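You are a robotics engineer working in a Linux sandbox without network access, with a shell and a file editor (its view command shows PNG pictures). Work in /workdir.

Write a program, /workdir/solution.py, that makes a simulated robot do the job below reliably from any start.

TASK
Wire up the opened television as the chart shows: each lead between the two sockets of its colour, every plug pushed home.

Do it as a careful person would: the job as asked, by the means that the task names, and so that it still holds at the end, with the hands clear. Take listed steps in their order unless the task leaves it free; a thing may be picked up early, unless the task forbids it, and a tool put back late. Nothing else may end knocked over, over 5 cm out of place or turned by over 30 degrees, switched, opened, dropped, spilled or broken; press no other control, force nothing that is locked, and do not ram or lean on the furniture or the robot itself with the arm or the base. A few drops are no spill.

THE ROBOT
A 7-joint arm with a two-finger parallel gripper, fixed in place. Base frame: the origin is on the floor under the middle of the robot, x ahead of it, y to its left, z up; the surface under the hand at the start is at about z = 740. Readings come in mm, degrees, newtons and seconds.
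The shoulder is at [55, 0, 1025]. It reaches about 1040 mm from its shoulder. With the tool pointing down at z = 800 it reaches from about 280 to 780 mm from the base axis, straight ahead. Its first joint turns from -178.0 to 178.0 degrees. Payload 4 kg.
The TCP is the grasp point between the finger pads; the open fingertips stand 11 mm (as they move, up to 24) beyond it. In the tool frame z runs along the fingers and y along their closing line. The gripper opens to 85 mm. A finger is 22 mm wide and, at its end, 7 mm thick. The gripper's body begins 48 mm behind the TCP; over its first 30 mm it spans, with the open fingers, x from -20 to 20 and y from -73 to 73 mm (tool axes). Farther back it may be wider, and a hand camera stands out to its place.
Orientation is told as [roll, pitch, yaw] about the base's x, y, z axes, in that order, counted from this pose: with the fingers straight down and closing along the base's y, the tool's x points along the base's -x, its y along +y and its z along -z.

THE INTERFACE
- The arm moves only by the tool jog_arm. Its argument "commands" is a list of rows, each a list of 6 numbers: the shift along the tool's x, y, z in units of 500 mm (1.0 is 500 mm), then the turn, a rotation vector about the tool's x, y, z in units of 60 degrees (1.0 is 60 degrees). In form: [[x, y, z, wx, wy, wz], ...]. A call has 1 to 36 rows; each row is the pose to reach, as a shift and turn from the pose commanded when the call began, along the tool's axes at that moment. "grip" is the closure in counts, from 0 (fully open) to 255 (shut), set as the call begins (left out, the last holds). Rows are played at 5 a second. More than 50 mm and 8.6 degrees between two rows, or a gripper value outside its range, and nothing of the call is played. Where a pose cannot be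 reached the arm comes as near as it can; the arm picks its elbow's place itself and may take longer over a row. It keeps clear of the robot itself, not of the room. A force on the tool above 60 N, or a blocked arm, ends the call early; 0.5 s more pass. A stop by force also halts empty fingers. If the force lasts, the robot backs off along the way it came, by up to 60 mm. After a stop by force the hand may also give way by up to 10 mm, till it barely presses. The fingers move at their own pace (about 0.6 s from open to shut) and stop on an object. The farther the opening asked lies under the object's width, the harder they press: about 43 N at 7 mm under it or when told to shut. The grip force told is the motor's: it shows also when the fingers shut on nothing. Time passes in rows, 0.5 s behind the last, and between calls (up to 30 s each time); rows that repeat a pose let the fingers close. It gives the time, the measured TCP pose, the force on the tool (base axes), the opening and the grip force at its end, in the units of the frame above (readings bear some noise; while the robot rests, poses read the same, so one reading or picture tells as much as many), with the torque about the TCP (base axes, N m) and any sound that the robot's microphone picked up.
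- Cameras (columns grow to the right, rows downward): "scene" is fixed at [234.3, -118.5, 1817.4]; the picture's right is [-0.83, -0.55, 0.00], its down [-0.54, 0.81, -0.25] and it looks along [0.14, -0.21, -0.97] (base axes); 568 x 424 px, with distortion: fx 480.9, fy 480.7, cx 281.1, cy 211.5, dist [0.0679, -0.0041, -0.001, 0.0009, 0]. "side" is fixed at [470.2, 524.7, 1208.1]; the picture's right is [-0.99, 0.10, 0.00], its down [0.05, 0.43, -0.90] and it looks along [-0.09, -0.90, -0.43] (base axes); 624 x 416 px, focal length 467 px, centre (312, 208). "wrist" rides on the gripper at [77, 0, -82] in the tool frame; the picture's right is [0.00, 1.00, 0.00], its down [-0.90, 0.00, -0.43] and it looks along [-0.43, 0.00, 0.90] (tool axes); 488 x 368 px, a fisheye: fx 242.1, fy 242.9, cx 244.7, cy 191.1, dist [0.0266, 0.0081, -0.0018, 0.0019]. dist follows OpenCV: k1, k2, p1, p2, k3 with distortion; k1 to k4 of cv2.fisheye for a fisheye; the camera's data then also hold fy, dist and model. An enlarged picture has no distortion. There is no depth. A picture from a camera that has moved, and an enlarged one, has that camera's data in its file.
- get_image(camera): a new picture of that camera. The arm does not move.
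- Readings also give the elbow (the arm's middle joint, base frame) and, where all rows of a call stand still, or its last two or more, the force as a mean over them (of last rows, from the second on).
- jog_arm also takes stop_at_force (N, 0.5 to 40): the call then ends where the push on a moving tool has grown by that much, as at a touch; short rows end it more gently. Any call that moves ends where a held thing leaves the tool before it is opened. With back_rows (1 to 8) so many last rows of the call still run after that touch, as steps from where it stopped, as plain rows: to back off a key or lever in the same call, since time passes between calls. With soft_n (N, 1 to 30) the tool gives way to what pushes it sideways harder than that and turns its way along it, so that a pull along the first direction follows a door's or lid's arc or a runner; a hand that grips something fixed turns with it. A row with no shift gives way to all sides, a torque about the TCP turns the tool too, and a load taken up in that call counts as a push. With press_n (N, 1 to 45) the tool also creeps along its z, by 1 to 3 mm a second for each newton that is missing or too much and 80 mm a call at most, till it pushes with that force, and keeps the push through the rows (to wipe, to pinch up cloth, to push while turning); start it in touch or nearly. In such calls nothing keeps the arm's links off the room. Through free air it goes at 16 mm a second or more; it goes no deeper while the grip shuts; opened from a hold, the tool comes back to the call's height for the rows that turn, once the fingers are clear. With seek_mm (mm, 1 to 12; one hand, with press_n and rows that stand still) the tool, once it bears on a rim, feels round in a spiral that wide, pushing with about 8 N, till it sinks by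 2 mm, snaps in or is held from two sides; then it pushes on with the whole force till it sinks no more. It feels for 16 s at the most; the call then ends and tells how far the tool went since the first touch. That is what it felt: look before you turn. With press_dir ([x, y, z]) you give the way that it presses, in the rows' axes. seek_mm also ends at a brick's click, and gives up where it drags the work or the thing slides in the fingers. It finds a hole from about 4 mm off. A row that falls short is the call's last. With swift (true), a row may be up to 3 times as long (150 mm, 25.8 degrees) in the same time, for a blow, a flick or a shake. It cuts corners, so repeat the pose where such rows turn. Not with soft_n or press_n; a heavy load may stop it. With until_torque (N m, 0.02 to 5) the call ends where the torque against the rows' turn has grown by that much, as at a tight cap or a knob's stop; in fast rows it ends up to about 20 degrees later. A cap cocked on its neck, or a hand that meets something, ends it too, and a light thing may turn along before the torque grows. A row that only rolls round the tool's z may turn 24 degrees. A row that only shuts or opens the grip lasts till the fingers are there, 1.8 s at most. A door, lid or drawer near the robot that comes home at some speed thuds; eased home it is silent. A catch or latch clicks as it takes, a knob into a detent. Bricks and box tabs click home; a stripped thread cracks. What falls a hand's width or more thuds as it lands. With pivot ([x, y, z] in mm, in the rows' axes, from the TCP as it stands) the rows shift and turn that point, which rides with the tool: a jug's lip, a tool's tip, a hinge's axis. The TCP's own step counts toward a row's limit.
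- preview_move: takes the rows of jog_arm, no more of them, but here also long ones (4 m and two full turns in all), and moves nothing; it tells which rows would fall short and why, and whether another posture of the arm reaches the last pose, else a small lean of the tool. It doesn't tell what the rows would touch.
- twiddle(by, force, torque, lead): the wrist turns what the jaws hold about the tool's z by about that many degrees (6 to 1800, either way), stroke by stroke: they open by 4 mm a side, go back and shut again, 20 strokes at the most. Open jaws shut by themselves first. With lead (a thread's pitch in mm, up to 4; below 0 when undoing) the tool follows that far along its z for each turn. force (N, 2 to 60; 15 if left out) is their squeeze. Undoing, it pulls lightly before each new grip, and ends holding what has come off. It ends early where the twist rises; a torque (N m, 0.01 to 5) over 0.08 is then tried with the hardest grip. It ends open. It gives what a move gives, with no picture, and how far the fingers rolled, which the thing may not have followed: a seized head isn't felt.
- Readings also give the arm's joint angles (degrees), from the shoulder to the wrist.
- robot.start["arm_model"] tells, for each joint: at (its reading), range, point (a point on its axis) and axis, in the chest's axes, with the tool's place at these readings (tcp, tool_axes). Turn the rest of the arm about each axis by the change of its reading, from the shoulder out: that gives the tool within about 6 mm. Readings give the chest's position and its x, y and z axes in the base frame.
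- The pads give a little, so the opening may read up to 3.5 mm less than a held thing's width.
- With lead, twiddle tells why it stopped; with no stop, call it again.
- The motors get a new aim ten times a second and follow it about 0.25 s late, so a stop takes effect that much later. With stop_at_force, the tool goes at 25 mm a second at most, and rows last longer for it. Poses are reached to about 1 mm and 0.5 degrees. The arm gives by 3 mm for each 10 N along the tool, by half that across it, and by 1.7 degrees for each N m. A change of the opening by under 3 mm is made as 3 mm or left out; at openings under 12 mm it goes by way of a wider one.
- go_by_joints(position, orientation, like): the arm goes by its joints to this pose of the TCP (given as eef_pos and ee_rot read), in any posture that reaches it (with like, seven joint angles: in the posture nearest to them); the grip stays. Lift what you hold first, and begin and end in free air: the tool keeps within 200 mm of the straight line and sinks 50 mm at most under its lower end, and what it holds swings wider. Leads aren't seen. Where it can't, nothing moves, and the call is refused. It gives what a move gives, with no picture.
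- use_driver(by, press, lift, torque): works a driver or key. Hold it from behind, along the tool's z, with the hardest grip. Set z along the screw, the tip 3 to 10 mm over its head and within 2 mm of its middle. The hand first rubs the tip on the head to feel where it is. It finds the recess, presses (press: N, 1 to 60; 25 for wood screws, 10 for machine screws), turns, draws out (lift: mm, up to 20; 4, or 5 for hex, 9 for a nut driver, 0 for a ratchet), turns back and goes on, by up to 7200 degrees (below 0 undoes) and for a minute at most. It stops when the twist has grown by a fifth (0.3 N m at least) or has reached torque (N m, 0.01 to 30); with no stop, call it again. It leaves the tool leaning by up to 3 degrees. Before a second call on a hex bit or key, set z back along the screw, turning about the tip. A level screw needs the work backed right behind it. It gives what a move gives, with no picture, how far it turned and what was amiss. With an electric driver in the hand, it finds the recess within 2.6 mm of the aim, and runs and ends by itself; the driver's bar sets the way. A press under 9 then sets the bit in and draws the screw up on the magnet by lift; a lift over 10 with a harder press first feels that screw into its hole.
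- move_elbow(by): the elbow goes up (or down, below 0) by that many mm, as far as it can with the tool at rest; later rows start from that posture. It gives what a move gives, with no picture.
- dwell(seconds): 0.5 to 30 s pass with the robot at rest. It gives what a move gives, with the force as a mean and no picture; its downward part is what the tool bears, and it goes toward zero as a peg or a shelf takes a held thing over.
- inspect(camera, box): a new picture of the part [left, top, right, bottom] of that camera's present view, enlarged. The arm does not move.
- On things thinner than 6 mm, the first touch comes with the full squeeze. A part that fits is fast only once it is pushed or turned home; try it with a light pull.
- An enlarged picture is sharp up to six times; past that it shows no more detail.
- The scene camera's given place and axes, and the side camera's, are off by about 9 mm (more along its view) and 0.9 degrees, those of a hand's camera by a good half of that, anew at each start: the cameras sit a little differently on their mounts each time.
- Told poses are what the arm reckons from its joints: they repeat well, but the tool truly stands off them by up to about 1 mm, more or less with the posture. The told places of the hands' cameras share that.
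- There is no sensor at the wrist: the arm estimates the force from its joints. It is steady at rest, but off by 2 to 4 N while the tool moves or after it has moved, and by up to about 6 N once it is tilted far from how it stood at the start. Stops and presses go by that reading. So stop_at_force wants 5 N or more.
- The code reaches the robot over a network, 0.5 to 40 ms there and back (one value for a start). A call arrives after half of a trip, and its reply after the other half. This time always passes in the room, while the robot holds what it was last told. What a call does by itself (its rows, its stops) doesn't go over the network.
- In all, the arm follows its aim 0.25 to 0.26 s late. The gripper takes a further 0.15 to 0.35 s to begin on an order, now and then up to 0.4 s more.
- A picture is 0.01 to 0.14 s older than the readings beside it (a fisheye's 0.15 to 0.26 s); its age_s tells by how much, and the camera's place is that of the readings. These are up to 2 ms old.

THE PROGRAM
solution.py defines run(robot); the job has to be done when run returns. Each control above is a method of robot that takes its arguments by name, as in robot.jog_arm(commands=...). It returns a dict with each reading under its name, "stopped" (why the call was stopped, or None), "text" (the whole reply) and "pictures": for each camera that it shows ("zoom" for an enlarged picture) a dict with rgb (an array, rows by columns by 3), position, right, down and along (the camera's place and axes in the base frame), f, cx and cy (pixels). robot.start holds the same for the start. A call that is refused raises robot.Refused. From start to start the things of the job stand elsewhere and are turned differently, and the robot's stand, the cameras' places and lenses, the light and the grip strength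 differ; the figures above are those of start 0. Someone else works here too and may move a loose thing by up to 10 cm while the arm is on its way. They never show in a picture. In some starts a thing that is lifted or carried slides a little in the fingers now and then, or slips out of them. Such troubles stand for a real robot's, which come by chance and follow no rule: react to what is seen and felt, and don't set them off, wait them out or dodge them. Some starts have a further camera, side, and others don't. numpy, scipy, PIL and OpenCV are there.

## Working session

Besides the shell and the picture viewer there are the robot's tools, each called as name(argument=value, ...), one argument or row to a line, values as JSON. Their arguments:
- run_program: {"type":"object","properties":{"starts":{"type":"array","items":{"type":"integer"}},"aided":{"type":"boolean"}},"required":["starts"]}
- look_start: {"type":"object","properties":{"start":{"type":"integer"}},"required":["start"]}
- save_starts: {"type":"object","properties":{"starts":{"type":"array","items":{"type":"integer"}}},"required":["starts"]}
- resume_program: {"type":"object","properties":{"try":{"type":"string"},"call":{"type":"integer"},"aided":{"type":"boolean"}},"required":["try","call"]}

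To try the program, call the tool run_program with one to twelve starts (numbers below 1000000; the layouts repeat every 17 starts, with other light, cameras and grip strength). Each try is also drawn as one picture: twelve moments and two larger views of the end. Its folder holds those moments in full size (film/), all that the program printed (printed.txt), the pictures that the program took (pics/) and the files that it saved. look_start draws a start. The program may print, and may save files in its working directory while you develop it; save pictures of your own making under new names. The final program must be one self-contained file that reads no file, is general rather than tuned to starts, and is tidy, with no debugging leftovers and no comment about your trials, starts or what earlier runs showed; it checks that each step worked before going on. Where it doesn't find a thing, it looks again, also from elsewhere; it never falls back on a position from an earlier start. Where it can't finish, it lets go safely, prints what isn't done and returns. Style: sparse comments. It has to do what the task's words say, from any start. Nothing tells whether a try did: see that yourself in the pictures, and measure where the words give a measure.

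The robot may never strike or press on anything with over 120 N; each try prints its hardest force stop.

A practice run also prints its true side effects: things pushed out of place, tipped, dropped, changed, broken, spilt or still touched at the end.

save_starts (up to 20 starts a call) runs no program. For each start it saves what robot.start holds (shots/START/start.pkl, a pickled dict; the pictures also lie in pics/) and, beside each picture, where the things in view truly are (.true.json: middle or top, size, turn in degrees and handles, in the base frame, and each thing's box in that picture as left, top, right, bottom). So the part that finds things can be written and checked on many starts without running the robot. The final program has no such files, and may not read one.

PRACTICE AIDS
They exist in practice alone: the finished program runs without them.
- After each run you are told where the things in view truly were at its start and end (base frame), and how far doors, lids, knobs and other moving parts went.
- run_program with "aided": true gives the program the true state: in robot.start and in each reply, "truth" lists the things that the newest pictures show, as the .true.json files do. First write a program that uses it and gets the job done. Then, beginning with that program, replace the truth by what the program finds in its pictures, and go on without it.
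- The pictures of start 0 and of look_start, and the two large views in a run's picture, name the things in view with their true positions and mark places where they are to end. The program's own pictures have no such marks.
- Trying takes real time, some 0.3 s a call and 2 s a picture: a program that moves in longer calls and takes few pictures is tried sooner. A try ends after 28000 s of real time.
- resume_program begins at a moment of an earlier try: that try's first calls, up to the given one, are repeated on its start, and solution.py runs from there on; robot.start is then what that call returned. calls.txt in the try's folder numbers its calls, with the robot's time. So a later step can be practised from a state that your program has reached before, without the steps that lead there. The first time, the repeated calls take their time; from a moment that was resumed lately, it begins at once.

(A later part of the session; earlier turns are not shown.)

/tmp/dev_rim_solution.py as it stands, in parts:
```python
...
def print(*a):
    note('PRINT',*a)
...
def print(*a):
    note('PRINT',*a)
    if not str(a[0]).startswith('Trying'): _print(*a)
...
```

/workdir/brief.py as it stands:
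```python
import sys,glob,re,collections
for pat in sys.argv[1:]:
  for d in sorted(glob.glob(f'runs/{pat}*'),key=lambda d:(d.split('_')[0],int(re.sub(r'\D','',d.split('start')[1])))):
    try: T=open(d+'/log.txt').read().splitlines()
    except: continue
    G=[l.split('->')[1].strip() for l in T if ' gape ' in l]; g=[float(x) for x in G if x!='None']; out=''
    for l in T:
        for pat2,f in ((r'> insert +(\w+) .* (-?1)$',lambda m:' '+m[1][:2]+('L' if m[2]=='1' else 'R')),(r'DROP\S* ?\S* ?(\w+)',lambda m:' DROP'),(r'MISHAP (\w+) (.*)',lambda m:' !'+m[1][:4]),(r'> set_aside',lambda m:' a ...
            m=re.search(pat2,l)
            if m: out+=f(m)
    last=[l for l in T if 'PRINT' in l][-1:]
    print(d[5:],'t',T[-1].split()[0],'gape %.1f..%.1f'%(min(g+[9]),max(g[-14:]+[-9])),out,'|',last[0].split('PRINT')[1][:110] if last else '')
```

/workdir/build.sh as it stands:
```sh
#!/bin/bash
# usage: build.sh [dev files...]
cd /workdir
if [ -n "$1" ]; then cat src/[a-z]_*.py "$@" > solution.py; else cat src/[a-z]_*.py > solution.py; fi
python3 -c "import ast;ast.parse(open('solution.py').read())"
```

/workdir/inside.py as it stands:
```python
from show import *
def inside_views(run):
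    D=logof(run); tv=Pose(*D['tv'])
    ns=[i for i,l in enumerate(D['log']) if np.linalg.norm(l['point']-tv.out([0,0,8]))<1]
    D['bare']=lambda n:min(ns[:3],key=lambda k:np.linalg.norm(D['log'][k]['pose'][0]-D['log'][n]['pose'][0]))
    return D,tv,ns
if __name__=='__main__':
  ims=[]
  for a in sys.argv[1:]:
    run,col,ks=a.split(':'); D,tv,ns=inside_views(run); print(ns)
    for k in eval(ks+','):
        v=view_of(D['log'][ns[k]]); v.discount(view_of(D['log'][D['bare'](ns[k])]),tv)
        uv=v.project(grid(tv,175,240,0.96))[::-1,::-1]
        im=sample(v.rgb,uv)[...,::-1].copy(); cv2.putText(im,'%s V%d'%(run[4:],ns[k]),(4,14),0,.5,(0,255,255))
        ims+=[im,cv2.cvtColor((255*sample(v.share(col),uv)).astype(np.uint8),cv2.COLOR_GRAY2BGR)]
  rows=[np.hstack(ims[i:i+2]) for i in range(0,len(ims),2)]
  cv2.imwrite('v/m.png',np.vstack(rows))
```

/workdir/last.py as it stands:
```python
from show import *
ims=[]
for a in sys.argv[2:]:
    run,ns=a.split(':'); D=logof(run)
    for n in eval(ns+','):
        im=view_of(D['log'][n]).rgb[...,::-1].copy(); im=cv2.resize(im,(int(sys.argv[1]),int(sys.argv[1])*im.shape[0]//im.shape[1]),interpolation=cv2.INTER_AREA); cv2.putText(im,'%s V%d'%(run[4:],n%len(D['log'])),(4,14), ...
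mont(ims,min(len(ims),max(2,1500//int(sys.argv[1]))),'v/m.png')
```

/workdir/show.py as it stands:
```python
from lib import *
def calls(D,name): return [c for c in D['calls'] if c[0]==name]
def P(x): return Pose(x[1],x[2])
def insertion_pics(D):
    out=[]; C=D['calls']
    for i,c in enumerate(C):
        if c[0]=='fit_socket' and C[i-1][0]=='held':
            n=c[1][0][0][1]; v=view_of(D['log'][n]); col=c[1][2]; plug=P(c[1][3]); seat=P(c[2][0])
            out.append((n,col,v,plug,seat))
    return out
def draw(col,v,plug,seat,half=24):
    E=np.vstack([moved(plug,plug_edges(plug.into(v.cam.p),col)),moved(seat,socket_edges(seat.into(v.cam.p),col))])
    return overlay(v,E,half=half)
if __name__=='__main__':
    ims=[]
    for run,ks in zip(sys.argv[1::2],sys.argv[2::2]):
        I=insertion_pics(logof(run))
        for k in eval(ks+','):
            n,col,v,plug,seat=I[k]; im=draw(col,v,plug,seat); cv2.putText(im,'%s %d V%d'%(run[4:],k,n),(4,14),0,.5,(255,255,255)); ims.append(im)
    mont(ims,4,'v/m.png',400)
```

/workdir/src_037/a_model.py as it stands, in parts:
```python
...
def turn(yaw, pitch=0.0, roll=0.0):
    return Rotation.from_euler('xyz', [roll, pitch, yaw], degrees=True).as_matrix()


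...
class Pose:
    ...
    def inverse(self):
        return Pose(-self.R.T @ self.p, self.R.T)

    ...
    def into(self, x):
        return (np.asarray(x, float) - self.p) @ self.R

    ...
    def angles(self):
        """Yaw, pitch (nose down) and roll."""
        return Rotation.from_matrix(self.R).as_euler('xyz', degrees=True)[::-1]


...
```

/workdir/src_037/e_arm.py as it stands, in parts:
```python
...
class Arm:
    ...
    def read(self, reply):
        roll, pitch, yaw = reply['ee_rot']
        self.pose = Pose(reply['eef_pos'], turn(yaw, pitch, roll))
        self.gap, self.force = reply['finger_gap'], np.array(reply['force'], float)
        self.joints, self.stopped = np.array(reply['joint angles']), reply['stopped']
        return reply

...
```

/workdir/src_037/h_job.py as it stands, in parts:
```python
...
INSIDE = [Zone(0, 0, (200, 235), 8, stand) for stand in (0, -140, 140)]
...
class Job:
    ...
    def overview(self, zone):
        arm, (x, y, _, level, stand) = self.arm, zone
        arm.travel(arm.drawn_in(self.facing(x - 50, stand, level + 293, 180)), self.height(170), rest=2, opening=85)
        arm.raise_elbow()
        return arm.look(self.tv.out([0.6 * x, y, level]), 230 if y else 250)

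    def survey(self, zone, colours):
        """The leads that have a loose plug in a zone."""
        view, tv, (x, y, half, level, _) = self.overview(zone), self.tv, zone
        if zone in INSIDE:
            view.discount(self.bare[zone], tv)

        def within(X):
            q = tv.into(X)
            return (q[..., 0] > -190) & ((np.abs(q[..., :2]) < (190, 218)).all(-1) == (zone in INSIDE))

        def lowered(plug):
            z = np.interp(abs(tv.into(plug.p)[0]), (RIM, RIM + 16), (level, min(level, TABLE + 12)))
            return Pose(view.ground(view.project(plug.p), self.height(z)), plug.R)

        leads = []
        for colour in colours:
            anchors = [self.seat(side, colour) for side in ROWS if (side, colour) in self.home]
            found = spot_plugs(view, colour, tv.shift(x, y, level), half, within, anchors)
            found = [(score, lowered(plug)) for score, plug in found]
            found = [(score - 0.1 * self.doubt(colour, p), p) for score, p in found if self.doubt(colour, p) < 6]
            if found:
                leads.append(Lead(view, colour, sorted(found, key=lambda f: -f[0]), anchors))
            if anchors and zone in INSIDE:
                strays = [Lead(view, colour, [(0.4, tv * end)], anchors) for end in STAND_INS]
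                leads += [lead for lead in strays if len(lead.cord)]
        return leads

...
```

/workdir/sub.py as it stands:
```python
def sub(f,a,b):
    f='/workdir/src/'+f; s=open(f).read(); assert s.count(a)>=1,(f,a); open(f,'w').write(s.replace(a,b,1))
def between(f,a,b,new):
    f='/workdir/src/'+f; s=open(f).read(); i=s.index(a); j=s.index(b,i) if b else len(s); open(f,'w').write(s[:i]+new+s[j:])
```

run_program(
  starts=[20414,20415,20416,20400,20418,20436,20454,20472,20490,20508,20526,20544],
)

```text
start 20414: the program ran to its end; ended at 660 s after 459 calls; force stops 0; side effects: none; picture: runs/037_start20414/film.png
truly, at the start (base frame, mm): red lead middle [448.0, 283.0, 746.0]; red plug middle [340.0, 304.0, 747.0], turned 77.0 degrees; red plug middle [558.0, 269.0, 747.0], turned -94.0 degrees; green lead middle [391.0, 299.0, 743.0]; green plug middle [290.0, 256.0, 746.0], turned 112.0 degrees; green plug middle [493.0, 343.0, 746.0], turned -66.0 degrees; orange lead middle [485.0, 302.0, 743.0]; orange plug middle [382.0, 261.0, 746.0], turned 107.0 degrees; orange plug middle [582.0, 355.0, 746.0], turned -58.0 degrees; purple lead middle [561.0, 471.0, 743.0]; purple plug middle [451.0, 456.0, 746.0], turned 98.0 degrees; purple plug middle [670.0, 485.0, 746.0], turned -82.0 degrees; yellow lead middle [492.0, -293.0, 743.0]; yellow plug middle [393.0, -243.0, 746.0], turned 63.0 degrees; yellow plug middle [590.0, -344.0, 746.0], turned -117.0 degrees; blue lead middle [393.0, -368.0, 743.0]
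truly, at the end (base frame, mm): red lead middle [525.0, 7.0, 778.0]; red plug middle [488.0, 88.0, 785.0], turned 0.0 degrees; red plug middle [526.0, -88.0, 784.0], turned 179.0 degrees; green lead middle [364.0, -1.0, 777.0]; green plug middle [374.0, 88.0, 784.0], turned 1.0 degrees; green plug middle [336.0, -88.0, 785.0], turned -179.0 degrees; orange lead middle [562.0, 10.0, 778.0]; orange plug middle [564.0, -88.0, 785.0], turned 180.0 degrees; orange plug middle [526.0, 88.0, 785.0], turned 0.0 degrees; purple lead middle [405.0, -1.0, 777.0]; purple plug middle [412.0, 88.0, 785.0], turned 1.0 degrees; purple plug middle [374.0, -88.0, 785.0], turned -179.0 degrees; yellow lead middle [470.0, 3.0, 778.0]; yellow plug middle [450.0, 88.0, 784.0], turned 1.0 degrees; yellow plug middle [450.0, -88.0, 785.0], turned 180.0 degrees; blue lead middle [527.0, 0.0, 779.0]

start 20415: the program ran to its end; ended at 638 s after 447 calls; force stops 0; side effects: none; picture: runs/037_start20415/film.png
truly, at the start (base frame, mm): red lead middle [472.0, 309.0, 744.0]; red plug middle [374.0, 360.0, 747.0], turned 58.0 degrees; red plug middle [573.0, 264.0, 746.0], turned -113.0 degrees; green lead middle [460.0, 366.0, 743.0]; green plug middle [361.0, 417.0, 746.0], turned 63.0 degrees; green plug middle [558.0, 315.0, 746.0], turned -117.0 degrees; orange lead middle [370.0, 342.0, 744.0]; orange plug middle [259.0, 334.0, 746.0], turned 93.0 degrees; orange plug middle [480.0, 346.0, 750.0], turned -89.0 degrees; purple lead middle [343.0, 437.0, 743.0]; purple plug middle [233.0, 423.0, 746.0], turned 97.0 degrees; purple plug middle [452.0, 450.0, 746.0], turned -83.0 degrees; yellow lead middle [368.0, -252.0, 743.0]; yellow plug middle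 [258.0, -251.0, 746.0], turned 89.0 degrees; yellow plug middle [479.0, -254.0, 746.0], turned -91.0 degrees; blue lead middle [370.0, -338.0, 743.0]
truly, at the end (base frame, mm): red lead middle [439.0, -7.0, 778.0]; red plug middle [476.0, -88.0, 785.0], turned -180.0 degrees; red plug middle [438.0, 88.0, 784.0], turned -1.0 degrees; green lead middle [310.0, -1.0, 777.0]; green plug middle [324.0, 88.0, 784.0], turned 1.0 degrees; green plug middle [286.0, -88.0, 784.0], turned -180.0 degrees; orange lead middle [477.0, -8.0, 778.0]; orange plug middle [514.0, -88.0, 785.0], turned -179.0 degrees; orange plug middle [476.0, 88.0, 785.0], turned -1.0 degrees; purple lead middle [354.0, 0.0, 777.0]; purple plug middle [362.0, 88.0, 785.0], turned 0.0 degrees; purple plug middle [324.0, -88.0, 784.0], turned 180.0 degrees; yellow lead middle [387.0, -6.0, 778.0]; yellow plug middle [400.0, -88.0, 785.0], turned 180.0 degrees; yellow plug middle [400.0, 88.0, 785.0], turned 1.0 degrees; blue lead middle [476.0, 0.0, 778.0]

start 20416: the program ran to its end; ended at 644 s after 450 calls; force stops 0; side effects: none; picture: runs/037_start20416/film.png
truly, at the start (base frame, mm): red lead middle [594.0, -233.0, 743.0]; red plug middle [506.0, -165.0, 746.0], turned 52.0 degrees; red plug middle [681.0, -301.0, 746.0], turned -128.0 degrees; green lead middle [683.0, -190.0, 743.0]; green plug middle [582.0, -147.0, 746.0], turned 67.0 degrees; green plug middle [785.0, -233.0, 746.0], turned -113.0 degrees; orange lead middle [621.0, -76.0, 743.0]; orange plug middle [526.0, -19.0, 746.0], turned 59.0 degrees; orange plug middle [716.0, -133.0, 746.0], turned -121.0 degrees; purple lead middle [750.0, -65.0, 743.0]; purple plug middle [661.0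, 1.0, 746.0], turned 53.0 degrees; purple plug middle [838.0, -131.0, 746.0], turned -127.0 degrees; yellow lead middle [172.0, -527.0, 743.0]; yellow plug middle [90.0, -453.0, 746.0], turned 48.0 degrees; yellow plug middle [253.0, -602.0, 746.0], turned -132.0 degrees; blue lead middle [157.0, -630.0, 743.0]
truly, at the end (base frame, mm): red lead middle [447.0, -437.0, 778.0]; red plug middle [478.0, -353.0, 785.0], turned -45.0 degrees; red plug middle [380.0, -505.0, 784.0], turned 134.0 degrees; green lead middle [325.0, -327.0, 777.0]; green plug middle [398.0, -273.0, 785.0], turned -44.0 degrees; green plug middle [246.0, -371.0, 785.0], turned 136.0 degrees; orange lead middle [475.0, -461.0, 778.0]; orange plug middle [407.0, -532.0, 785.0], turned 135.0 degrees; orange plug middle [505.0, -380.0, 785.0], turned -45.0 degrees; purple lead middle [359.0, -362.0, 777.0]; purple plug middle [425.0, -300.0, 785.0], turned -44.0 degrees; purple plug middle [273.0, -398.0, 785.0], turned 135.0 degrees; yellow lead middle [405.0, -401.0, 778.0]; yellow plug middle [451.0, -327.0, 785.0], turned -44.0 degrees; yellow plug middle [326.0, -451.0, 785.0], turned 135.0 degrees; blue lead middle [444.0, -444.0, 779.0]

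start 20400: the program ran to its end; ended at 780 s after 517 calls; force stops 0; side effects: none; picture: runs/037_start20400/film.png
truly, at the start (base frame, mm): red lead middle [491.0, -131.0, 743.0]; red plug middle [418.0, -49.0, 746.0], turned 41.0 degrees; red plug middle [564.0, -215.0, 746.0], turned -139.0 degrees; green lead middle [648.0, -139.0, 743.0]; green plug middle [541.0, -110.0, 747.0], turned 76.0 degrees; green plug middle [753.0, -172.0, 746.0], turned -108.0 degrees; orange lead middle [567.0, -122.0, 743.0]; orange plug middle [489.0, -44.0, 746.0], turned 46.0 degrees; orange plug middle [643.0, -202.0, 746.0], turned -136.0 degrees; purple lead middle [615.0, -13.0, 743.0]; purple plug middle [526.0, 54.0, 746.0], turned 53.0 degrees; purple plug middle [702.0, -80.0, 746.0], turned -127.0 degrees; yellow lead middle [134.0, -487.0, 743.0]; yellow plug middle [58.0, -407.0, 746.0], turned 44.0 degrees; yellow plug middle [210.0, -568.0, 746.0], turned -136.0 degrees; blue lead middle [225.0, -567.0, 744.0]
truly, at the end (base frame, mm): red lead middle [412.0, -400.0, 779.0]; red plug middle [345.0, -470.0, 784.0], turned 135.0 degrees; red plug middle [443.0, -318.0, 785.0], turned -45.0 degrees; green lead middle [289.0, -291.0, 777.0]; green plug middle [363.0, -237.0, 784.0], turned -44.0 degrees; green plug middle [210.0, -336.0, 785.0], turned 136.0 degrees; orange lead middle [403.0, -413.0, 777.0]; orange plug middle [372.0, -497.0, 784.0], turned 136.0 degrees; orange plug middle [470.0, -345.0, 785.0], turned -46.0 degrees; purple lead middle [323.0, -323.0, 777.0]; purple plug middle [389.0, -264.0, 784.0], turned -45.0 degrees; purple plug middle [237.0, -362.0, 785.0], turned 135.0 degrees; yellow lead middle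 [340.0, -349.0, 778.0]; yellow plug middle [291.0, -416.0, 785.0], turned 135.0 degrees; yellow plug middle [416.0, -291.0, 784.0], turned -44.0 degrees; blue lead middle [408.0, -408.0, 779.0]

start 20418: the program ran to its end; ended at 627 s after 443 calls; force stops 0; side effects: none; picture: runs/037_start20418/film.png
truly, at the start (base frame, mm): red lead middle [388.0, 223.0, 743.0]; red plug middle [277.0, 226.0, 746.0], turned 88.0 degrees; red plug middle [498.0, 219.0, 746.0], turned -92.0 degrees; green lead middle [424.0, 297.0, 743.0]; green plug middle [313.0, 293.0, 746.0], turned 92.0 degrees; green plug middle [534.0, 302.0, 746.0], turned -88.0 degrees; orange lead middle [479.0, 373.0, 743.0]; orange plug middle [376.0, 414.0, 746.0], turned 68.0 degrees; orange plug middle [581.0, 332.0, 746.0], turned -112.0 degrees; purple lead middle [409.0, 374.0, 744.0]; purple plug middle [299.0, 363.0, 746.0], turned 96.0 degrees; purple plug middle [519.0, 385.0, 747.0], turned -84.0 degrees; yellow lead middle [393.0, -349.0, 743.0]; yellow plug middle [282.0, -341.0, 746.0], turned 85.0 degrees; yellow plug middle [503.0, -361.0, 746.0], turned -99.0 degrees; blue lead middle [500.0, -408.0, 744.0]
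truly, at the end (base frame, mm): red lead middle [439.0, -57.0, 777.0]; red plug middle [476.0, -138.0, 784.0], turned -180.0 degrees; red plug middle [438.0, 38.0, 785.0], turned 0.0 degrees; green lead middle [309.0, -51.0, 777.0]; green plug middle [324.0, 38.0, 784.0], turned 0.0 degrees; green plug middle [286.0, -138.0, 784.0], turned -180.0 degrees; orange lead middle [477.0, -58.0, 778.0]; orange plug middle [514.0, -138.0, 785.0], turned -179.0 degrees; orange plug middle [476.0, 38.0, 784.0], turned 0.0 degrees; purple lead middle [359.0, -52.0, 777.0]; purple plug middle [362.0, 38.0, 784.0], turned 1.0 degrees; purple plug middle [324.0, -138.0, 785.0], turned -180.0 degrees; yellow lead middle [393.0, -55.0, 778.0]; yellow plug middle [400.0, 38.0, 784.0], turned 0.0 degrees; yellow plug middle [400.0, -138.0, 785.0], turned -179.0 degrees; blue lead middle [476.0, -50.0, 778.0]

start 20436: the program ran to its end; ended at 663 s after 463 calls; force stops 0; side effects: none; picture: runs/037_start20436/film.png
truly, at the start (base frame, mm): red lead middle [500.0, -65.0, 743.0]; red plug middle [452.0, 34.0, 746.0], turned 31.0 degrees; red plug middle [531.0, -171.0, 747.0], turned -168.0 degrees; green lead middle [488.0, -61.0, 745.0]; green plug middle [388.0, -14.0, 746.0], turned 64.0 degrees; green plug middle [588.0, -110.0, 747.0], turned -116.0 degrees; orange lead middle [549.0, -158.0, 746.0]; orange plug middle [465.0, -87.0, 747.0], turned 52.0 degrees; orange plug middle [625.0, -238.0, 746.0], turned -139.0 degrees; purple lead middle [679.0, -54.0, 743.0]; purple plug middle [617.0, 37.0, 746.0], turned 34.0 degrees; purple plug middle [741.0, -146.0, 746.0], turned -146.0 degrees; yellow lead middle [81.0, -528.0, 743.0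]; yellow plug middle [57.0, -420.0, 746.0], turned 12.0 degrees; yellow plug middle [103.0, -636.0, 746.0], turned -168.0 degrees; blue lead middle [192.0, -550.0, 743.0]
truly, at the end (base frame, mm): red lead middle [377.0, -363.0, 780.0]; red plug middle [310.0, -434.0, 785.0], turned 134.0 degrees; red plug middle [408.0, -283.0, 785.0], turned -45.0 degrees; green lead middle [254.0, -255.0, 777.0]; green plug middle [327.0, -202.0, 785.0], turned -44.0 degrees; green plug middle [175.0, -300.0, 785.0], turned 136.0 degrees; orange lead middle [367.0, -378.0, 777.0]; orange plug middle [337.0, -461.0, 785.0], turned 136.0 degrees; orange plug middle [435.0, -309.0, 785.0], turned -46.0 degrees; purple lead middle [288.0, -291.0, 777.0]; purple plug middle [354.0, -229.0, 784.0], turned -44.0 degrees; purple plug middle [202.0, -327.0, 784.0], turned 135.0 degrees; yellow lead middle [335.0, -330.0, 777.0]; yellow plug middle [381.0, -256.0, 785.0], turned -44.0 degrees; yellow plug middle [256.0, -381.0, 784.0], turned 135.0 degrees; blue lead middle [373.0, -374.0, 779.0]

start 20454: the program ran to its end; ended at 630 s after 441 calls; force stops 0; side effects: none; picture: runs/037_start20454/film.png
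truly, at the start (base frame, mm): red lead middle [362.0, 283.0, 744.0]; red plug middle [252.0, 288.0, 746.0], turned 86.0 degrees; red plug middle [473.0, 279.0, 747.0], turned -91.0 degrees; green lead middle [428.0, 281.0, 743.0]; green plug middle [325.0, 322.0, 746.0], turned 68.0 degrees; green plug middle [530.0, 239.0, 746.0], turned -111.0 degrees; orange lead middle [364.0, 366.0, 744.0]; orange plug middle [257.0, 339.0, 746.0], turned 104.0 degrees; orange plug middle [471.0, 392.0, 747.0], turned -76.0 degrees; purple lead middle [433.0, 384.0, 743.0]; purple plug middle [333.0, 432.0, 746.0], turned 65.0 degrees; purple plug middle [532.0, 337.0, 746.0], turned -115.0 degrees; yellow lead middle [399.0, -284.0, 743.0]; yellow plug middle [289.0, -289.0, 746.0], turned 93.0 degrees; yellow plug middle [510.0, -279.0, 746.0], turned -87.0 degrees; blue lead middle [511.0, -293.0, 743.0]
truly, at the end (base frame, mm): red lead middle [475.0, 8.0, 777.0]; red plug middle [476.0, -88.0, 784.0], turned 179.0 degrees; red plug middle [438.0, 88.0, 784.0], turned 0.0 degrees; green lead middle [310.0, -1.0, 777.0]; green plug middle [324.0, 88.0, 784.0], turned 1.0 degrees; green plug middle [286.0, -88.0, 785.0], turned -179.0 degrees; orange lead middle [511.0, 10.0, 778.0]; orange plug middle [514.0, -88.0, 785.0], turned 179.0 degrees; orange plug middle [476.0, 88.0, 784.0], turned 0.0 degrees; purple lead middle [353.0, 0.0, 777.0]; purple plug middle [362.0, 88.0, 784.0], turned 0.0 degrees; purple plug middle [324.0, -88.0, 785.0], turned -180.0 degrees; yellow lead middle [420.0, 3.0, 778.0]; yellow plug middle [400.0, 88.0, 784.0], turned 0.0 degrees; yellow plug middle [400.0, -88.0, 785.0], turned 180.0 degrees; blue lead middle [477.0, 0.0, 779.0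]

start 20472: the program ran to its end; ended at 637 s after 451 calls; force stops 0; side effects: none; picture: runs/037_start20472/film.png
truly, at the start (base frame, mm): red lead middle [498.0, -195.0, 743.0]; red plug middle [426.0, -111.0, 746.0], turned 40.0 degrees; red plug middle [569.0, -280.0, 746.0], turned -140.0 degrees; green lead middle [580.0, -171.0, 744.0]; green plug middle [488.0, -111.0, 747.0], turned 59.0 degrees; green plug middle [670.0, -235.0, 746.0], turned -126.0 degrees; orange lead middle [526.0, -37.0, 743.0]; orange plug middle [464.0, 54.0, 746.0], turned 34.0 degrees; orange plug middle [588.0, -129.0, 746.0], turned -146.0 degrees; purple lead middle [502.0, -107.0, 743.0]; purple plug middle [442.0, -14.0, 746.0], turned 33.0 degrees; purple plug middle [561.0, -201.0, 746.0], turned -148.0 degrees; yellow lead middle [104.0, -579.0, 743.0]; yellow plug middle [48.0, -483.0, 746.0], turned 30.0 degrees; yellow plug middle [158.0, -675.0, 746.0], turned -150.0 degrees; blue lead middle [179.0, -605.0, 743.0]
truly, at the end (base frame, mm): red lead middle [305.0, -386.0, 777.0]; red plug middle [274.0, -470.0, 784.0], turned 135.0 degrees; red plug middle [372.0, -318.0, 785.0], turned -45.0 degrees; green lead middle [212.0, -282.0, 777.0]; green plug middle [140.0, -335.0, 784.0], turned 136.0 degrees; green plug middle [292.0, -238.0, 785.0], turned -44.0 degrees; orange lead middle [332.0, -414.0, 778.0]; orange plug middle [301.0, -497.0, 784.0], turned 135.0 degrees; orange plug middle [399.0, -345.0, 785.0], turned -46.0 degrees; purple lead middle [253.0, -326.0, 777.0]; purple plug middle [318.0, -264.0, 784.0], turned -44.0 degrees; purple plug middle [167.0, -362.0, 785.0], turned 135.0 degrees; yellow lead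 middle [275.0, -353.0, 778.0]; yellow plug middle [345.0, -291.0, 785.0], turned -44.0 degrees; yellow plug middle [220.0, -416.0, 785.0], turned 135.0 degrees; blue lead middle [338.0, -408.0, 778.0]

start 20490: the program ran to its end; ended at 691 s after 480 calls; force stops 0; side effects: none; picture: runs/037_start20490/film.png
truly, at the start (base frame, mm): red lead middle [437.0, -133.0, 743.0]; red plug middle [346.0, -70.0, 746.0], turned 55.0 degrees; red plug middle [527.0, -197.0, 746.0], turned -125.0 degrees; green lead middle [554.0, -142.0, 743.0]; green plug middle [479.0, -61.0, 746.0], turned 44.0 degrees; green plug middle [630.0, -221.0, 746.0], turned -134.0 degrees; orange lead middle [501.0, -111.0, 745.0]; orange plug middle [401.0, -63.0, 746.0], turned 60.0 degrees; orange plug middle [605.0, -144.0, 747.0], turned -100.0 degrees; purple lead middle [651.0, -59.0, 743.0]; purple plug middle [581.0, 26.0, 746.0], turned 39.0 degrees; purple plug middle [720.0, -146.0, 746.0], turned -141.0 degrees; yellow lead middle [60.0, -584.0, 743.0]; yellow plug middle [30.0, -477.0, 746.0], turned 15.0 degrees; yellow plug middle [88.0, -691.0, 746.0], turned -165.0 degrees; blue lead middle [105.0, -642.0, 745.0]
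truly, at the end (base frame, mm): red lead middle [341.0, -402.0, 779.0]; red plug middle [372.0, -318.0, 785.0], turned -45.0 degrees; red plug middle [275.0, -470.0, 785.0], turned 134.0 degrees; green lead middle [219.0, -291.0, 777.0]; green plug middle [292.0, -237.0, 784.0], turned -44.0 degrees; green plug middle [140.0, -335.0, 784.0], turned 135.0 degrees; orange lead middle [332.0, -413.0, 777.0]; orange plug middle [301.0, -497.0, 784.0], turned 135.0 degrees; orange plug middle [399.0, -345.0, 784.0], turned -46.0 degrees; purple lead middle [253.0, -326.0, 777.0]; purple plug middle [319.0, -264.0, 784.0], turned -44.0 degrees; purple plug middle [167.0, -362.0, 784.0], turned 135.0 degrees; yellow lead middle [299.0, -366.0, 778.0]; yellow plug middle [346.0, -291.0, 784.0], turned -45.0 degrees; yellow plug middle [221.0, -416.0, 785.0], turned 135.0 degrees; blue lead middle [338.0, -408.0, 779.0]

start 20508: the program ran to its end; ended at 635 s after 445 calls; force stops 0; side effects: none; picture: runs/037_start20508/film.png
truly, at the start (base frame, mm): red lead middle [490.0, 303.0, 743.0]; red plug middle [399.0, 366.0, 747.0], turned 57.0 degrees; red plug middle [581.0, 242.0, 746.0], turned -121.0 degrees; green lead middle [483.0, 314.0, 745.0]; green plug middle [375.0, 288.0, 747.0], turned 103.0 degrees; green plug middle [590.0, 340.0, 747.0], turned -77.0 degrees; orange lead middle [415.0, 376.0, 743.0]; orange plug middle [304.0, 377.0, 746.0], turned 89.0 degrees; orange plug middle [525.0, 373.0, 746.0], turned -91.0 degrees; purple lead middle [399.0, 436.0, 743.0]; purple plug middle [291.0, 462.0, 746.0], turned 76.0 degrees; purple plug middle [506.0, 410.0, 746.0], turned -104.0 degrees; yellow lead middle [447.0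, -259.0, 743.0]; yellow plug middle [339.0, -282.0, 746.0], turned 102.0 degrees; yellow plug middle [555.0, -238.0, 746.0], turned -79.0 degrees; blue lead middle [419.0, -354.0, 743.0]
truly, at the end (base frame, mm): red lead middle [439.0, -7.0, 777.0]; red plug middle [476.0, -88.0, 784.0], turned -180.0 degrees; red plug middle [438.0, 88.0, 784.0], turned 0.0 degrees; green lead middle [311.0, -1.0, 777.0]; green plug middle [324.0, 88.0, 785.0], turned 1.0 degrees; green plug middle [286.0, -88.0, 785.0], turned -180.0 degrees; orange lead middle [512.0, 10.0, 778.0]; orange plug middle [514.0, -88.0, 784.0], turned 180.0 degrees; orange plug middle [476.0, 88.0, 785.0], turned 0.0 degrees; purple lead middle [359.0, -2.0, 777.0]; purple plug middle [362.0, 88.0, 785.0], turned 1.0 degrees; purple plug middle [324.0, -88.0, 784.0], turned 180.0 degrees; yellow lead middle [393.0, -5.0, 778.0]; yellow plug middle [400.0, 88.0, 785.0], turned 1.0 degrees; yellow plug middle [400.0, -88.0, 785.0], turned -180.0 degrees; blue lead middle [475.0, 1.0, 777.0]

start 20526: the program ran to its end; ended at 629 s after 441 calls; force stops 0; side effects: none; picture: runs/037_start20526/film.png
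truly, at the start (base frame, mm): red lead middle [484.0, 280.0, 745.0]; red plug middle [375.0, 299.0, 747.0], turned 80.0 degrees; red plug middle [593.0, 263.0, 746.0], turned -97.0 degrees; green lead middle [462.0, 310.0, 743.0]; green plug middle [369.0, 250.0, 746.0], turned 122.0 degrees; green plug middle [556.0, 369.0, 746.0], turned -58.0 degrees; orange lead middle [465.0, 417.0, 743.0]; orange plug middle [355.0, 423.0, 746.0], turned 86.0 degrees; orange plug middle [575.0, 409.0, 746.0], turned -94.0 degrees; purple lead middle [471.0, 482.0, 743.0]; purple plug middle [361.0, 470.0, 746.0], turned 96.0 degrees; purple plug middle [581.0, 493.0, 746.0], turned -84.0 degrees; yellow lead middle [441.0, -320.0, 743.0]; yellow plug middle [335.0, -287.0, 746.0], turned 73.0 degrees; yellow plug middle [546.0, -354.0, 746.0], turned -107.0 degrees; blue lead middle [493.0, -288.0, 743.0]
truly, at the end (base frame, mm): red lead middle [439.0, -7.0, 778.0]; red plug middle [476.0, -88.0, 785.0], turned -179.0 degrees; red plug middle [438.0, 88.0, 784.0], turned 0.0 degrees; green lead middle [311.0, -1.0, 777.0]; green plug middle [324.0, 88.0, 784.0], turned 1.0 degrees; green plug middle [286.0, -88.0, 785.0], turned -179.0 degrees; orange lead middle [511.0, 10.0, 778.0]; orange plug middle [514.0, -88.0, 785.0], turned 180.0 degrees; orange plug middle [476.0, 88.0, 785.0], turned 1.0 degrees; purple lead middle [355.0, -1.0, 777.0]; purple plug middle [362.0, 88.0, 785.0], turned 1.0 degrees; purple plug middle [324.0, -88.0, 785.0], turned -180.0 degrees; yellow lead middle [393.0, -4.0, 778.0]; yellow plug middle [400.0, 88.0, 784.0], turned 1.0 degrees; yellow plug middle [400.0, -88.0, 785.0], turned -180.0 degrees; blue lead middle [475.0, 1.0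, 778.0]

start 20544: the program ran to its end; ended at 619 s after 441 calls; force stops 0; side effects: none; picture: runs/037_start20544/film.png
truly, at the start (base frame, mm): red lead middle [499.0, -207.0, 743.0]; red plug middle [424.0, -126.0, 746.0], turned 43.0 degrees; red plug middle [574.0, -288.0, 746.0], turned -137.0 degrees; green lead middle [539.0, -163.0, 743.0]; green plug middle [448.0, -100.0, 746.0], turned 55.0 degrees; green plug middle [629.0, -227.0, 746.0], turned -125.0 degrees; orange lead middle [540.0, -51.0, 743.0]; orange plug middle [465.0, 30.0, 746.0], turned 42.0 degrees; orange plug middle [614.0, -133.0, 746.0], turned -138.0 degrees; purple lead middle [607.0, -55.0, 743.0]; purple plug middle [533.0, 28.0, 746.0], turned 41.0 degrees; purple plug middle [679.0, -138.0, 746.0], turned -139.0 degrees; yellow lead middle [131.0, -633.0, 743.0]; yellow plug middle [72.0, -539.0, 746.0], turned 32.0 degrees; yellow plug middle [188.0, -727.0, 746.0], turned -148.0 degrees; blue lead middle [94.0, -680.0, 743.0]
truly, at the end (base frame, mm): red lead middle [342.0, -400.0, 780.0]; red plug middle [275.0, -470.0, 785.0], turned 134.0 degrees; red plug middle [372.0, -318.0, 785.0], turned -45.0 degrees; green lead middle [220.0, -292.0, 777.0]; green plug middle [292.0, -237.0, 785.0], turned -44.0 degrees; green plug middle [140.0, -335.0, 785.0], turned 136.0 degrees; orange lead middle [332.0, -413.0, 777.0]; orange plug middle [301.0, -497.0, 784.0], turned 135.0 degrees; orange plug middle [399.0, -345.0, 785.0], turned -46.0 degrees; purple lead middle [253.0, -326.0, 777.0]; purple plug middle [319.0, -264.0, 784.0], turned -44.0 degrees; purple plug middle [167.0, -362.0, 784.0], turned 135.0 degrees; yellow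 lead middle [280.0, -354.0, 778.0]; yellow plug middle [346.0, -291.0, 785.0], turned -45.0 degrees; yellow plug middle [221.0, -416.0, 785.0], turned 135.0 degrees; blue lead middle [337.0, -408.0, 779.0]
```

```bash
cd /workdir && ./build.sh && python3 brief.py 037
```

```text
037_start20400 t 778 gape -0.5..0.5  STOP(stopped in row 17: the) !lift !meas !meas !pinc !pinc puL puR grL grR orR orL !pinc reR reL whL whR blL blR yeL yeR |  All 14 plugs are home.
037_start20414 t 658 gape -0.7..0.3  puL puR reR reL orR orL grL grR whL whR blL blR aside yeL yeR |  All 14 plugs are home.
037_start20415 t 637 gape -0.5..0.2  puL puR reR reL orR orL grL grR blL blR whL whR yeL yeR |  All 14 plugs are home.
037_start20416 t 642 gape -0.7..0.3  orR orL puL puR grL grR !take reR reL blL blR yeL yeR whL whR |  All 14 plugs are home.
037_start20418 t 626 gape -0.6..0.5  reR reL puL puR orR orL grL grR yeL yeR blL blR whL whR |  All 14 plugs are home.
037_start20436 t 661 gape -0.7..0.4  orR orL puL puR grL grR reR reL whL whR yeL yeR !take blL blR |  All 14 plugs are home.
037_start20454 t 629 gape -0.7..0.6  reR reL grL grR orR orL puL puR blL blR yeL yeR whL whR |  All 14 plugs are home.
037_start20472 t 636 gape -0.6..0.5  reR reL orR orL grL grR puL puR yeL yeR blL blR whL whR |  All 14 plugs are home.
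037_start20490 t 690 gape -0.6..0.6  orR orL puL STOP(stopped in row 5: the ) !brin !take P50 puR grL grR reR reL blL blR whL whR yeL yeR |  All 14 plugs are home.
037_start20508 t 634 gape -0.5..0.5  orR orL puL puR grL grR reR reL blL blR whL whR yeL yeR |  All 14 plugs are home.
037_start20526 t 627 gape -0.6..0.6  orR orL puL puR reR reL grL grR yeL yeR whL whR blL blR |  All 14 plugs are home.
037_start20544 t 618 gape -0.7..0.2  orR orL puL puR reR reL grL grR blL blR yeL yeR whL whR |  All 14 plugs are home.
```

```bash
cd /workdir && grep -E 'STOPPED|MISHAP|> measure|> take |measure ->|survey ->|plan_pinch|> pinch' runs/037_start20400/log.txt | awk '$1<235' | cut -c1-210 | head -36; for s in 20416 20436 20490; do echo == $s; grep -B3 MISHAP runs/037_start$s/log.txt | cut -c1-200; done; grep -B4 'MISHAP pinch' runs/037_start20400/log.txt | tail -5 | cut -c1-220
```

```text
   48 #33    survey -> [] 
   52 #36    survey -> [L(red cov0.0 cl1.89 [[564.0, -214.0], [419.0, -49.0]]), L(orange cov1.0 cl1.80 [[642.0, -201.0], [491.0, -44.0]]), L(purple cov0.0 cl1.93 [[701.0, -79.0], [527.0, 53.0]]), L(green cov0.0
   52 #36 > measure  red P(419.13 -48.62 746.17|127.0 0.0 0.0) 12
   61 #42    measure -> P(418.04 -48.42 745.89|131.2 0.0 -2.8) 
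   61 #42 > take  red P(418.04 -48.42 745.89|131.2 0.0 -2.8) G(1.1 P(422.27 -54.68 765.52|131.2 0.0 -2.8) o32)
   71 #48 STOPPED stopped in row 17: the held thing left the tool; the commanded pose is now the measured one P(511.30 -156.70 1020.80|131.2 0.5 -0.3) gap 0.0 F [0.4 0.5 0.7]
   71 #48 MISHAP lift the red lead was lost or caught on the way gap 0.0
   77 #53    survey -> [L(red cov0.0 cl1.01 [[531.0, -216.0]])] 
   77 #53 > measure  red P(531.41 -215.99 783.67|-39.0 0.0 0.0) 20
   88 #60 MISHAP measure the red plug is not where it was seen gap 31.9
   99 #66    survey -> [L(red cov0.0 cl0.69 [[530.0, -215.0]])] 
   99 #66 > measure  red P(530.41 -214.99 783.67|-25.0 0.0 0.0) 20
  110 #73 MISHAP measure the red plug is not where it was seen gap 31.6
  121 #78    survey -> [L(red cov0.0 cl0.84 [[531.0, -216.0]])] 
  121 #78 > pinch  L(red cov0.0 cl0.84 [[531.0, -216.0]]) P(531.35 -215.93 783.67|-39.0 0.0 0.0)
  121 #78    plan_pinch -> G(58.6 P(502.65 -184.70 801.88|-42.8 0.0 0.0) o19) 
  134 #83 MISHAP pinch the fingers did not close on the red cord gap 0.0
  144 #88    survey -> [L(red cov0.0 cl0.72 [[531.0, -216.0]])] 
  144 #88 > pinch  L(red cov0.0 cl0.72 [[531.0, -216.0]]) P(531.35 -215.93 783.67|-39.0 0.0 0.0)
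  144 #88    plan_pinch -> G(62.4 P(493.65 -176.34 801.88|-42.8 0.0 0.0) o19) 
  156 #93 MISHAP pinch the fingers did not close on the red cord gap 0.0
  166 #98    survey -> [L(red cov0.0 cl0.55 [[530.0, -216.0]])] 
  169 #100    survey -> [L(orange cov1.0 cl1.82 [[642.0, -201.0], [490.0, -44.0]]), L(purple cov0.0 cl1.97 [[701.0, -79.0], [527.0, 53.0]]), L(green cov0.0 cl2.05 [[752.0, -171.0], [542.0, -110.0]]), L(white co
  169 #100 > measure  purple P(527.33 53.44 746.17|141.0 0.0 0.0) 12
  178 #106    measure -> P(526.47 54.59 746.48|142.6 0.2 -0.7) 
  178 #106 > take  purple P(526.47 54.59 746.48|142.6 0.2 -0.7) G(0.1 P(532.24 49.87 765.50|142.6 0.2 -0.7) o28)
  210 #125 > measure  purple P(233.06 -420.25 792.67|-135.0 0.0 -0.0) 20
  219 #132    measure -> P(234.96 -421.26 792.08|-134.9 7.1 1.6) 
  219 #132 > take  purple P(234.96 -421.26 792.08|-134.9 7.1 1.6) G(1.5 P(238.17 -417.27 811.85|-134.9 7.1 1.6) o28)
== 20416
  281 #192 > measure  red P(507.06 -165.25 747.51|141.0 0.0 0.0) 12
  288 #198    measure -> P(505.75 -164.31 747.09|142.3 0.2 0.7) 
  288 #198 > take  red P(505.75 -164.31 747.09|142.3 0.2 0.7) G(27.7 P(518.64 -159.73 772.13|142.3 0.2 24.7) o25)
  294 #201 MISHAP take the fingers did not close on the red plug gap 0.0
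== 20436
  532 #365 > measure  blue P(123.13 -465.96 746.50|127.0 0.0 0.0) 12
  538 #371    measure -> P(122.65 -463.61 745.21|128.7 -0.1 1.5) 
  538 #371 > take  blue P(122.65 -463.61 745.21|128.7 -0.1 1.5) G(28.4 P(119.11 -476.14 770.74|128.7 -0.1 -22.5) o25)
  545 #374 MISHAP take the fingers did not close on the blue plug gap 0.0
== 20490
  192 #127    held  purple P(5.97 -0.00 -20.73|0.0 0.2 0.0) -> P(5.65 0.05 -21.00|0.0 0.5 -0.0) 
  192 #127 > bring  purple P(5.65 0.05 -21.00|0.0 0.5 -0.0) -1 36 P(177.62 -351.72 810.17|-135.0 0.0 0.0)
  194 #129 STOPPED stopped in row 5: the held thing left the tool; the commanded pose is now the measured one P(178.30 -372.40 832.70|-139.5 -0.3 -0.1) gap 0.0 F [-1.6 -0.2  0.7]
  194 #129 MISHAP bring the purple lead was lost or caught on the way gap 0.0
--
  197 #131 > measure  purple P(162.78 -420.31 793.77|-135.0 0.0 0.0) 20
  202 #137    measure -> P(149.15 -402.88 783.85|-144.9 -3.2 0.8) 
  202 #137 > take  purple P(149.15 -402.88 783.85|-144.9 -3.2 0.8) G(32.8 P(161.74 -407.85 809.81|-144.9 -3.2 -23.2) o21)
  202 #137 MISHAP take there is no room for the fingers beside the purple plug gap 28.0
  404 #260 > begin  [L(red cov0.0 cl0.61 [[530.0, -217.0]])]
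  404 #260 > take_by_cord  L(red cov0.0 cl0.61 [[530.0, -217.0]]) P(530.41 -216.99 783.67|-39.0 0.0 0.0) -1 [358.67 -77.91 783.67]
  404 #260 > pinch  L(red cov0.0 cl0.61 [[530.0, -217.0]]) P(530.41 -216.99 783.67|-39.0 0.0 0.0)
  404 #260    plan_pinch -> G(62.3 P(484.90 -167.53 801.88|-39.9 0.0 0.0) o19) 
  417 #265 MISHAP pinch the fingers did not close on the red cord gap 0.0
```

```bash
cd /workdir && python3 - <<'E'
from inside import *
D,tv,ns=inside_views('037_start20400'); print(ns); print([(i,l['tag']) for i,l in enumerate(D['log'])][10:34])
E
awk '$1>=417 && $1<=470' runs/037_start20400/log.txt | grep -E 'survey|measure|take' | cut -c1-170; python3 last.py 480 037_start20400:13,18,19,21,27,31
```

```text
[9, 10, 11, 12, 18, 22, 26, 27, 28, 44, 60, 76, 77, 93, 110, 126]
[(10, ''), (11, ''), (12, 'survey'), (13, 'survey'), (14, 'measure'), (15, 'measure'), (16, 'measure'), (17, 'take'), (18, 'survey'), (19, 'measure'), (20, 'measure'), (21, 'measure'), (22, 'survey'), (23, 'measure'), (24, 'measure'), (25, 'measure'), (26, 'survey'), (27, 'survey'), (28, 'survey'), (29, 'survey'), (30, 'measure'), (31, 'measure'), (32, 'measure'), (33, 'take')]
  420 #267 > survey  [0, 0, [200, 235], 8, 0] [blue, yellow, white, red]
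  427 #270    survey -> [L(red cov0.0 cl0.53 [[531.0, -215.0]])] 
  427 #270 > survey  [50, 400, [270, 240], -29.50, 352] [blue, yellow, white, red]
  430 #272    survey -> [L(red cov0.0 cl1.85 [[548.0, -200.0], [401.0, -37.0]])] 
  430 #272 > measure  red P(401.09 -36.97 746.17|134.0 0.0 0.0) 12
  438 #278    measure -> P(399.95 -35.94 745.29|129.7 -0.8 1.7) 
  438 #278 > take  red P(399.95 -35.94 745.29|129.7 -0.8 1.7) G(1.4 P(405.38 -41.54 765.26|129.7 -0.8 1.7) o32)
  443 #281    take -> P(6.97 0.00 -21.02|0.0 0.0 0.0) F[-0.1 -1.   0.5] gap 20.0 P(405.10 -41.10 766.20|129.4 -0.8 1.6) j3 -5
```

View /workdir/v/m.png

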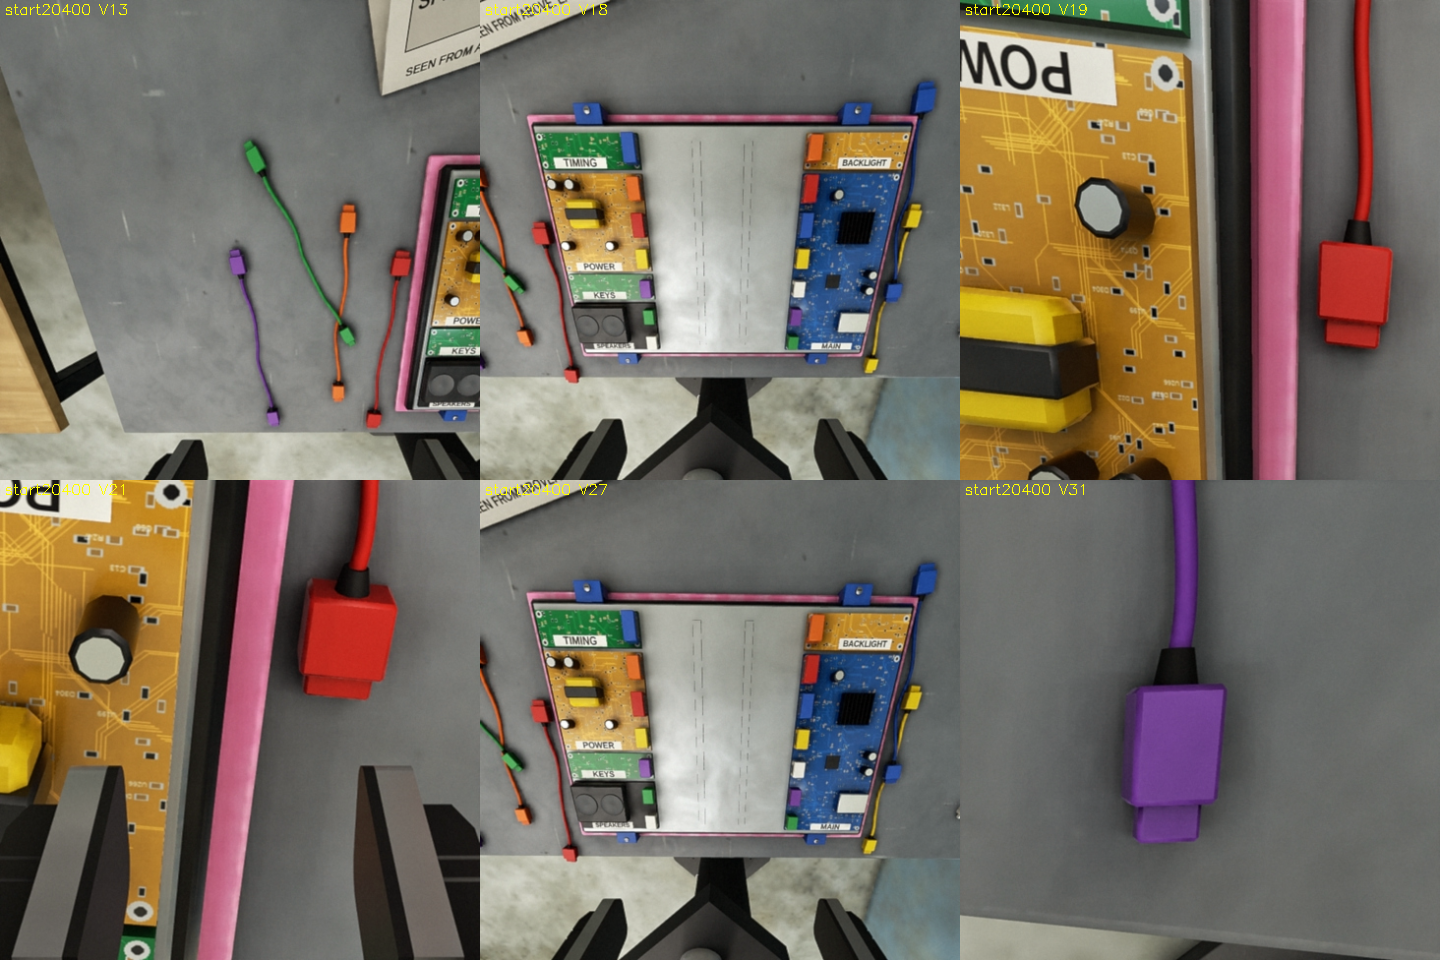

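```bash
cd /workdir && python3 - <<'E'
from sub import *
f='h_job.py'
sub(f,"(x, y, half, level, _) = self.overview(zone)","(x, y, half, level, stand) = self.overview(zone)")
sub(f,"""            q = tv.into(X)
            return (q[..., 0] > -190) & ((np.abs(q[..., :2]) < (190, 218)).all(-1) == (zone in INSIDE))
""","""            q = tv.into(X)[..., :2]
            if zone in INSIDE:
                return (np.abs(q - (0, stand / 8)) < (190, 200)).all(-1)
            return (q[..., 0] > -190) & (np.abs(q) > (190, 218)).any(-1)
""")
E
cat > t28.py <<'E'
from lib import *
import re
rows=[]
for d in sorted(glob.glob('/workdir/runs/02[1-9]*')+glob.glob('/workdir/runs/03*')):
    try: T=open(d+'/log.txt').read().splitlines()
    except: continue
    for i,l in enumerate(T):
        m=re.search(r'> take +(\w+) P\((\S+) (\S+) (\S+)\|(\S+) (\S+) (\S+)\) G\((\S+) P\((\S+) (\S+) (\S+)\|(\S+) (\S+) (\S+)\) o(\d+)',l)
        if m:
            v=[float(x) for x in m.groups()[1:]]
            plug=Pose(v[:3],turn(*v[3:6])); hand=Pose(v[7:10],turn(*v[10:13])); rel=hand.inverse()*plug
            nxt=' '.join(T[i+1:i+6]); bad=re.search(r'MISHAP (\w+) (.{32})',nxt)
            if bad and ('no room' in bad[2] or 'lies on' in bad[2]): continue
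            if v[6]>9 or bad: rows.append((round(abs(rel.angles()[2])),round(rel.p[2],1),v[6],'T' if v[2]<760 else 'in',bad[1]+' '+bad[2][-16:] if bad else 'aside' if 'set_aside' in nxt else 'ok','60N' if 'limit' in nxt else ''))
for r in sorted(rows): print(*r,end=' | ')
E
python3 t28.py
```

```text
0 -27.6 21.5 in ok  | 0 -26.3 14.5 in ok  | 0 -26.3 14.5 in ok  | 0 -26.3 14.5 in ok  | 0 -26.3 14.6 T aside  | 0 -26.3 14.6 in ok  | 0 -26.3 14.6 in ok  | 0 -26.3 15.5 T take something beside  | 0 -26.2 15.2 in ok  | 0 -25.7 13.2 T take something beside  | 0 -25.6 14.5 in ok  | 0 -25.1 14.0 in ok  | 0 -23.7 14.2 in ok  | 0 -23.5 11.8 in ok  | 0 -23.5 11.8 in ok  | 0 -23.5 13.5 T ok  | 0 -21.4 17.3 T ok  | 0 -21.0 24.4 T ok  | 0 -20.9 28.3 T ok  | 0 -20.4 47.1 T ok  | 0 -19.4 1.6 in finish was lost or caug  | 0 -19.4 22.5 T ok  | 0 -19.1 1.5 in take something beside  | 0 -19.0 1.4 in finish was lost or caug  | 0 -19.0 1.6 in finish was lost or caug  | 0 -19.0 1.8 in finish was lost or caug  | 0 -19.0 2.0 in take not close on the  | 0 -19.0 2.1 in finish as lost or caugh  | 0 -19.0 2.4 in finish as lost or caugh  | 0 -19.0 2.7 in finish as lost or caugh  | 0 -19.0 22.0 T ok  | 4 -26.3 18.0 in ok  | 4 -24.7 16.7 T aside  | 7 -24.7 16.7 in ok  | 8 -27.7 22.2 in take something beside  | 8 -26.6 19.8 T aside  | 8 -26.4 19.5 in take not close on the  | 8 -26.0 17.9 T set_aside was lost or caug  | 8 -25.9 17.3 in take not close on the  | 8 -25.8 16.1 T take something beside  | 8 -25.7 17.4 in ok  | 8 -25.5 16.1 T aside  | 8 -25.5 18.9 in ok  | 8 -25.0 17.1 in ok  | 8 -24.9 16.1 T aside  | 8 -24.8 16.9 T aside  | 8 -24.4 15.5 T aside  | 8 -24.0 14.4 T aside  | 8 -24.0 14.5 T ok  | 8 -24.0 14.6 T ok  | 8 -24.0 16.2 in ok  | 8 -23.8 14.4 T aside  | 8 -23.7 14.9 T ok  | 8 -23.7 15.0 T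 ok  | 8 -23.5 14.2 T take something beside  | 8 -23.2 9.1 in ok  | 8 -23.2 10.0 in ok  | 8 -22.3 33.4 in ok  | 8 -21.6 9.4 T ok  | 12 -27.7 44.8 in ok  | 12 -26.2 21.3 T aside  | 16 -27.8 26.8 T take not close on the  | 16 -27.0 23.9 in take not close on the  | 16 -26.9 41.4 in take not close on the  | 16 -26.4 21.8 in take something beside  | 16 -26.2 21.0 in take not close on the  | 16 -26.2 21.2 T take not close on the  | 16 -26.0 23.0 T take not close on the 60N | 16 -25.8 20.4 in take not close on the  | 16 -25.7 21.1 in take something beside  | 16 -25.3 20.1 in take not close on the  | 16 -25.1 21.6 T aside  | 16 -24.8 20.0 in take something beside  | 16 -24.6 19.3 T aside  | 16 -24.6 19.4 T take not close on the  | 16 -23.3 11.9 T aside  | 16 -23.2 11.9 T ok  | 16 -21.8 10.3 in ok  | 16 -21.0 10.3 in take something beside  | 17 -19.0 10.2 in ok  | 24 -27.7 28.4 T take not close on the  | 24 -27.5 27.7 T take not close on the  | 24 -27.0 45.6 in take not close on the  | 24 -24.1 20.2 in take not close on the  | 24 -20.5 10.9 in ok  | 24 -19.5 9.0 in take not close on the  | 24 -19.0 8.8 in take not close on the  | 29 -20.0 11.2 in take not close on the  | 29 -19.7 10.9 in take not close on the  | 33 -19.8 11.9 in take not close on the  | 47 -19.0 15.4 in take not close on the  | 70 -19.0 26.6 in ok  | 80 -20.0 28.0 in ok  | 80 -19.9 27.7 in take not close on the  | 81 -20.2 27.7 in ok  | 82 -19.9 28.1 in take not close on the  | 86 -19.2 28.9 in take not close on the  | 87 -19.9 28.5 in ok 60N | 87 -19.0 27.5 in take not close on the  | 88 -19.0 27.6 in take not close on the  | 88 -19.0 29.5 in take not close on the  | 88 -19.0 29.6 in ok  | 89 -19.1 27.2 in ok  | 89 -19.0 29.9 in ok  | 90 -19.7 28.2 in ok  | 91 -19.6 28.6 in ok  | 
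```

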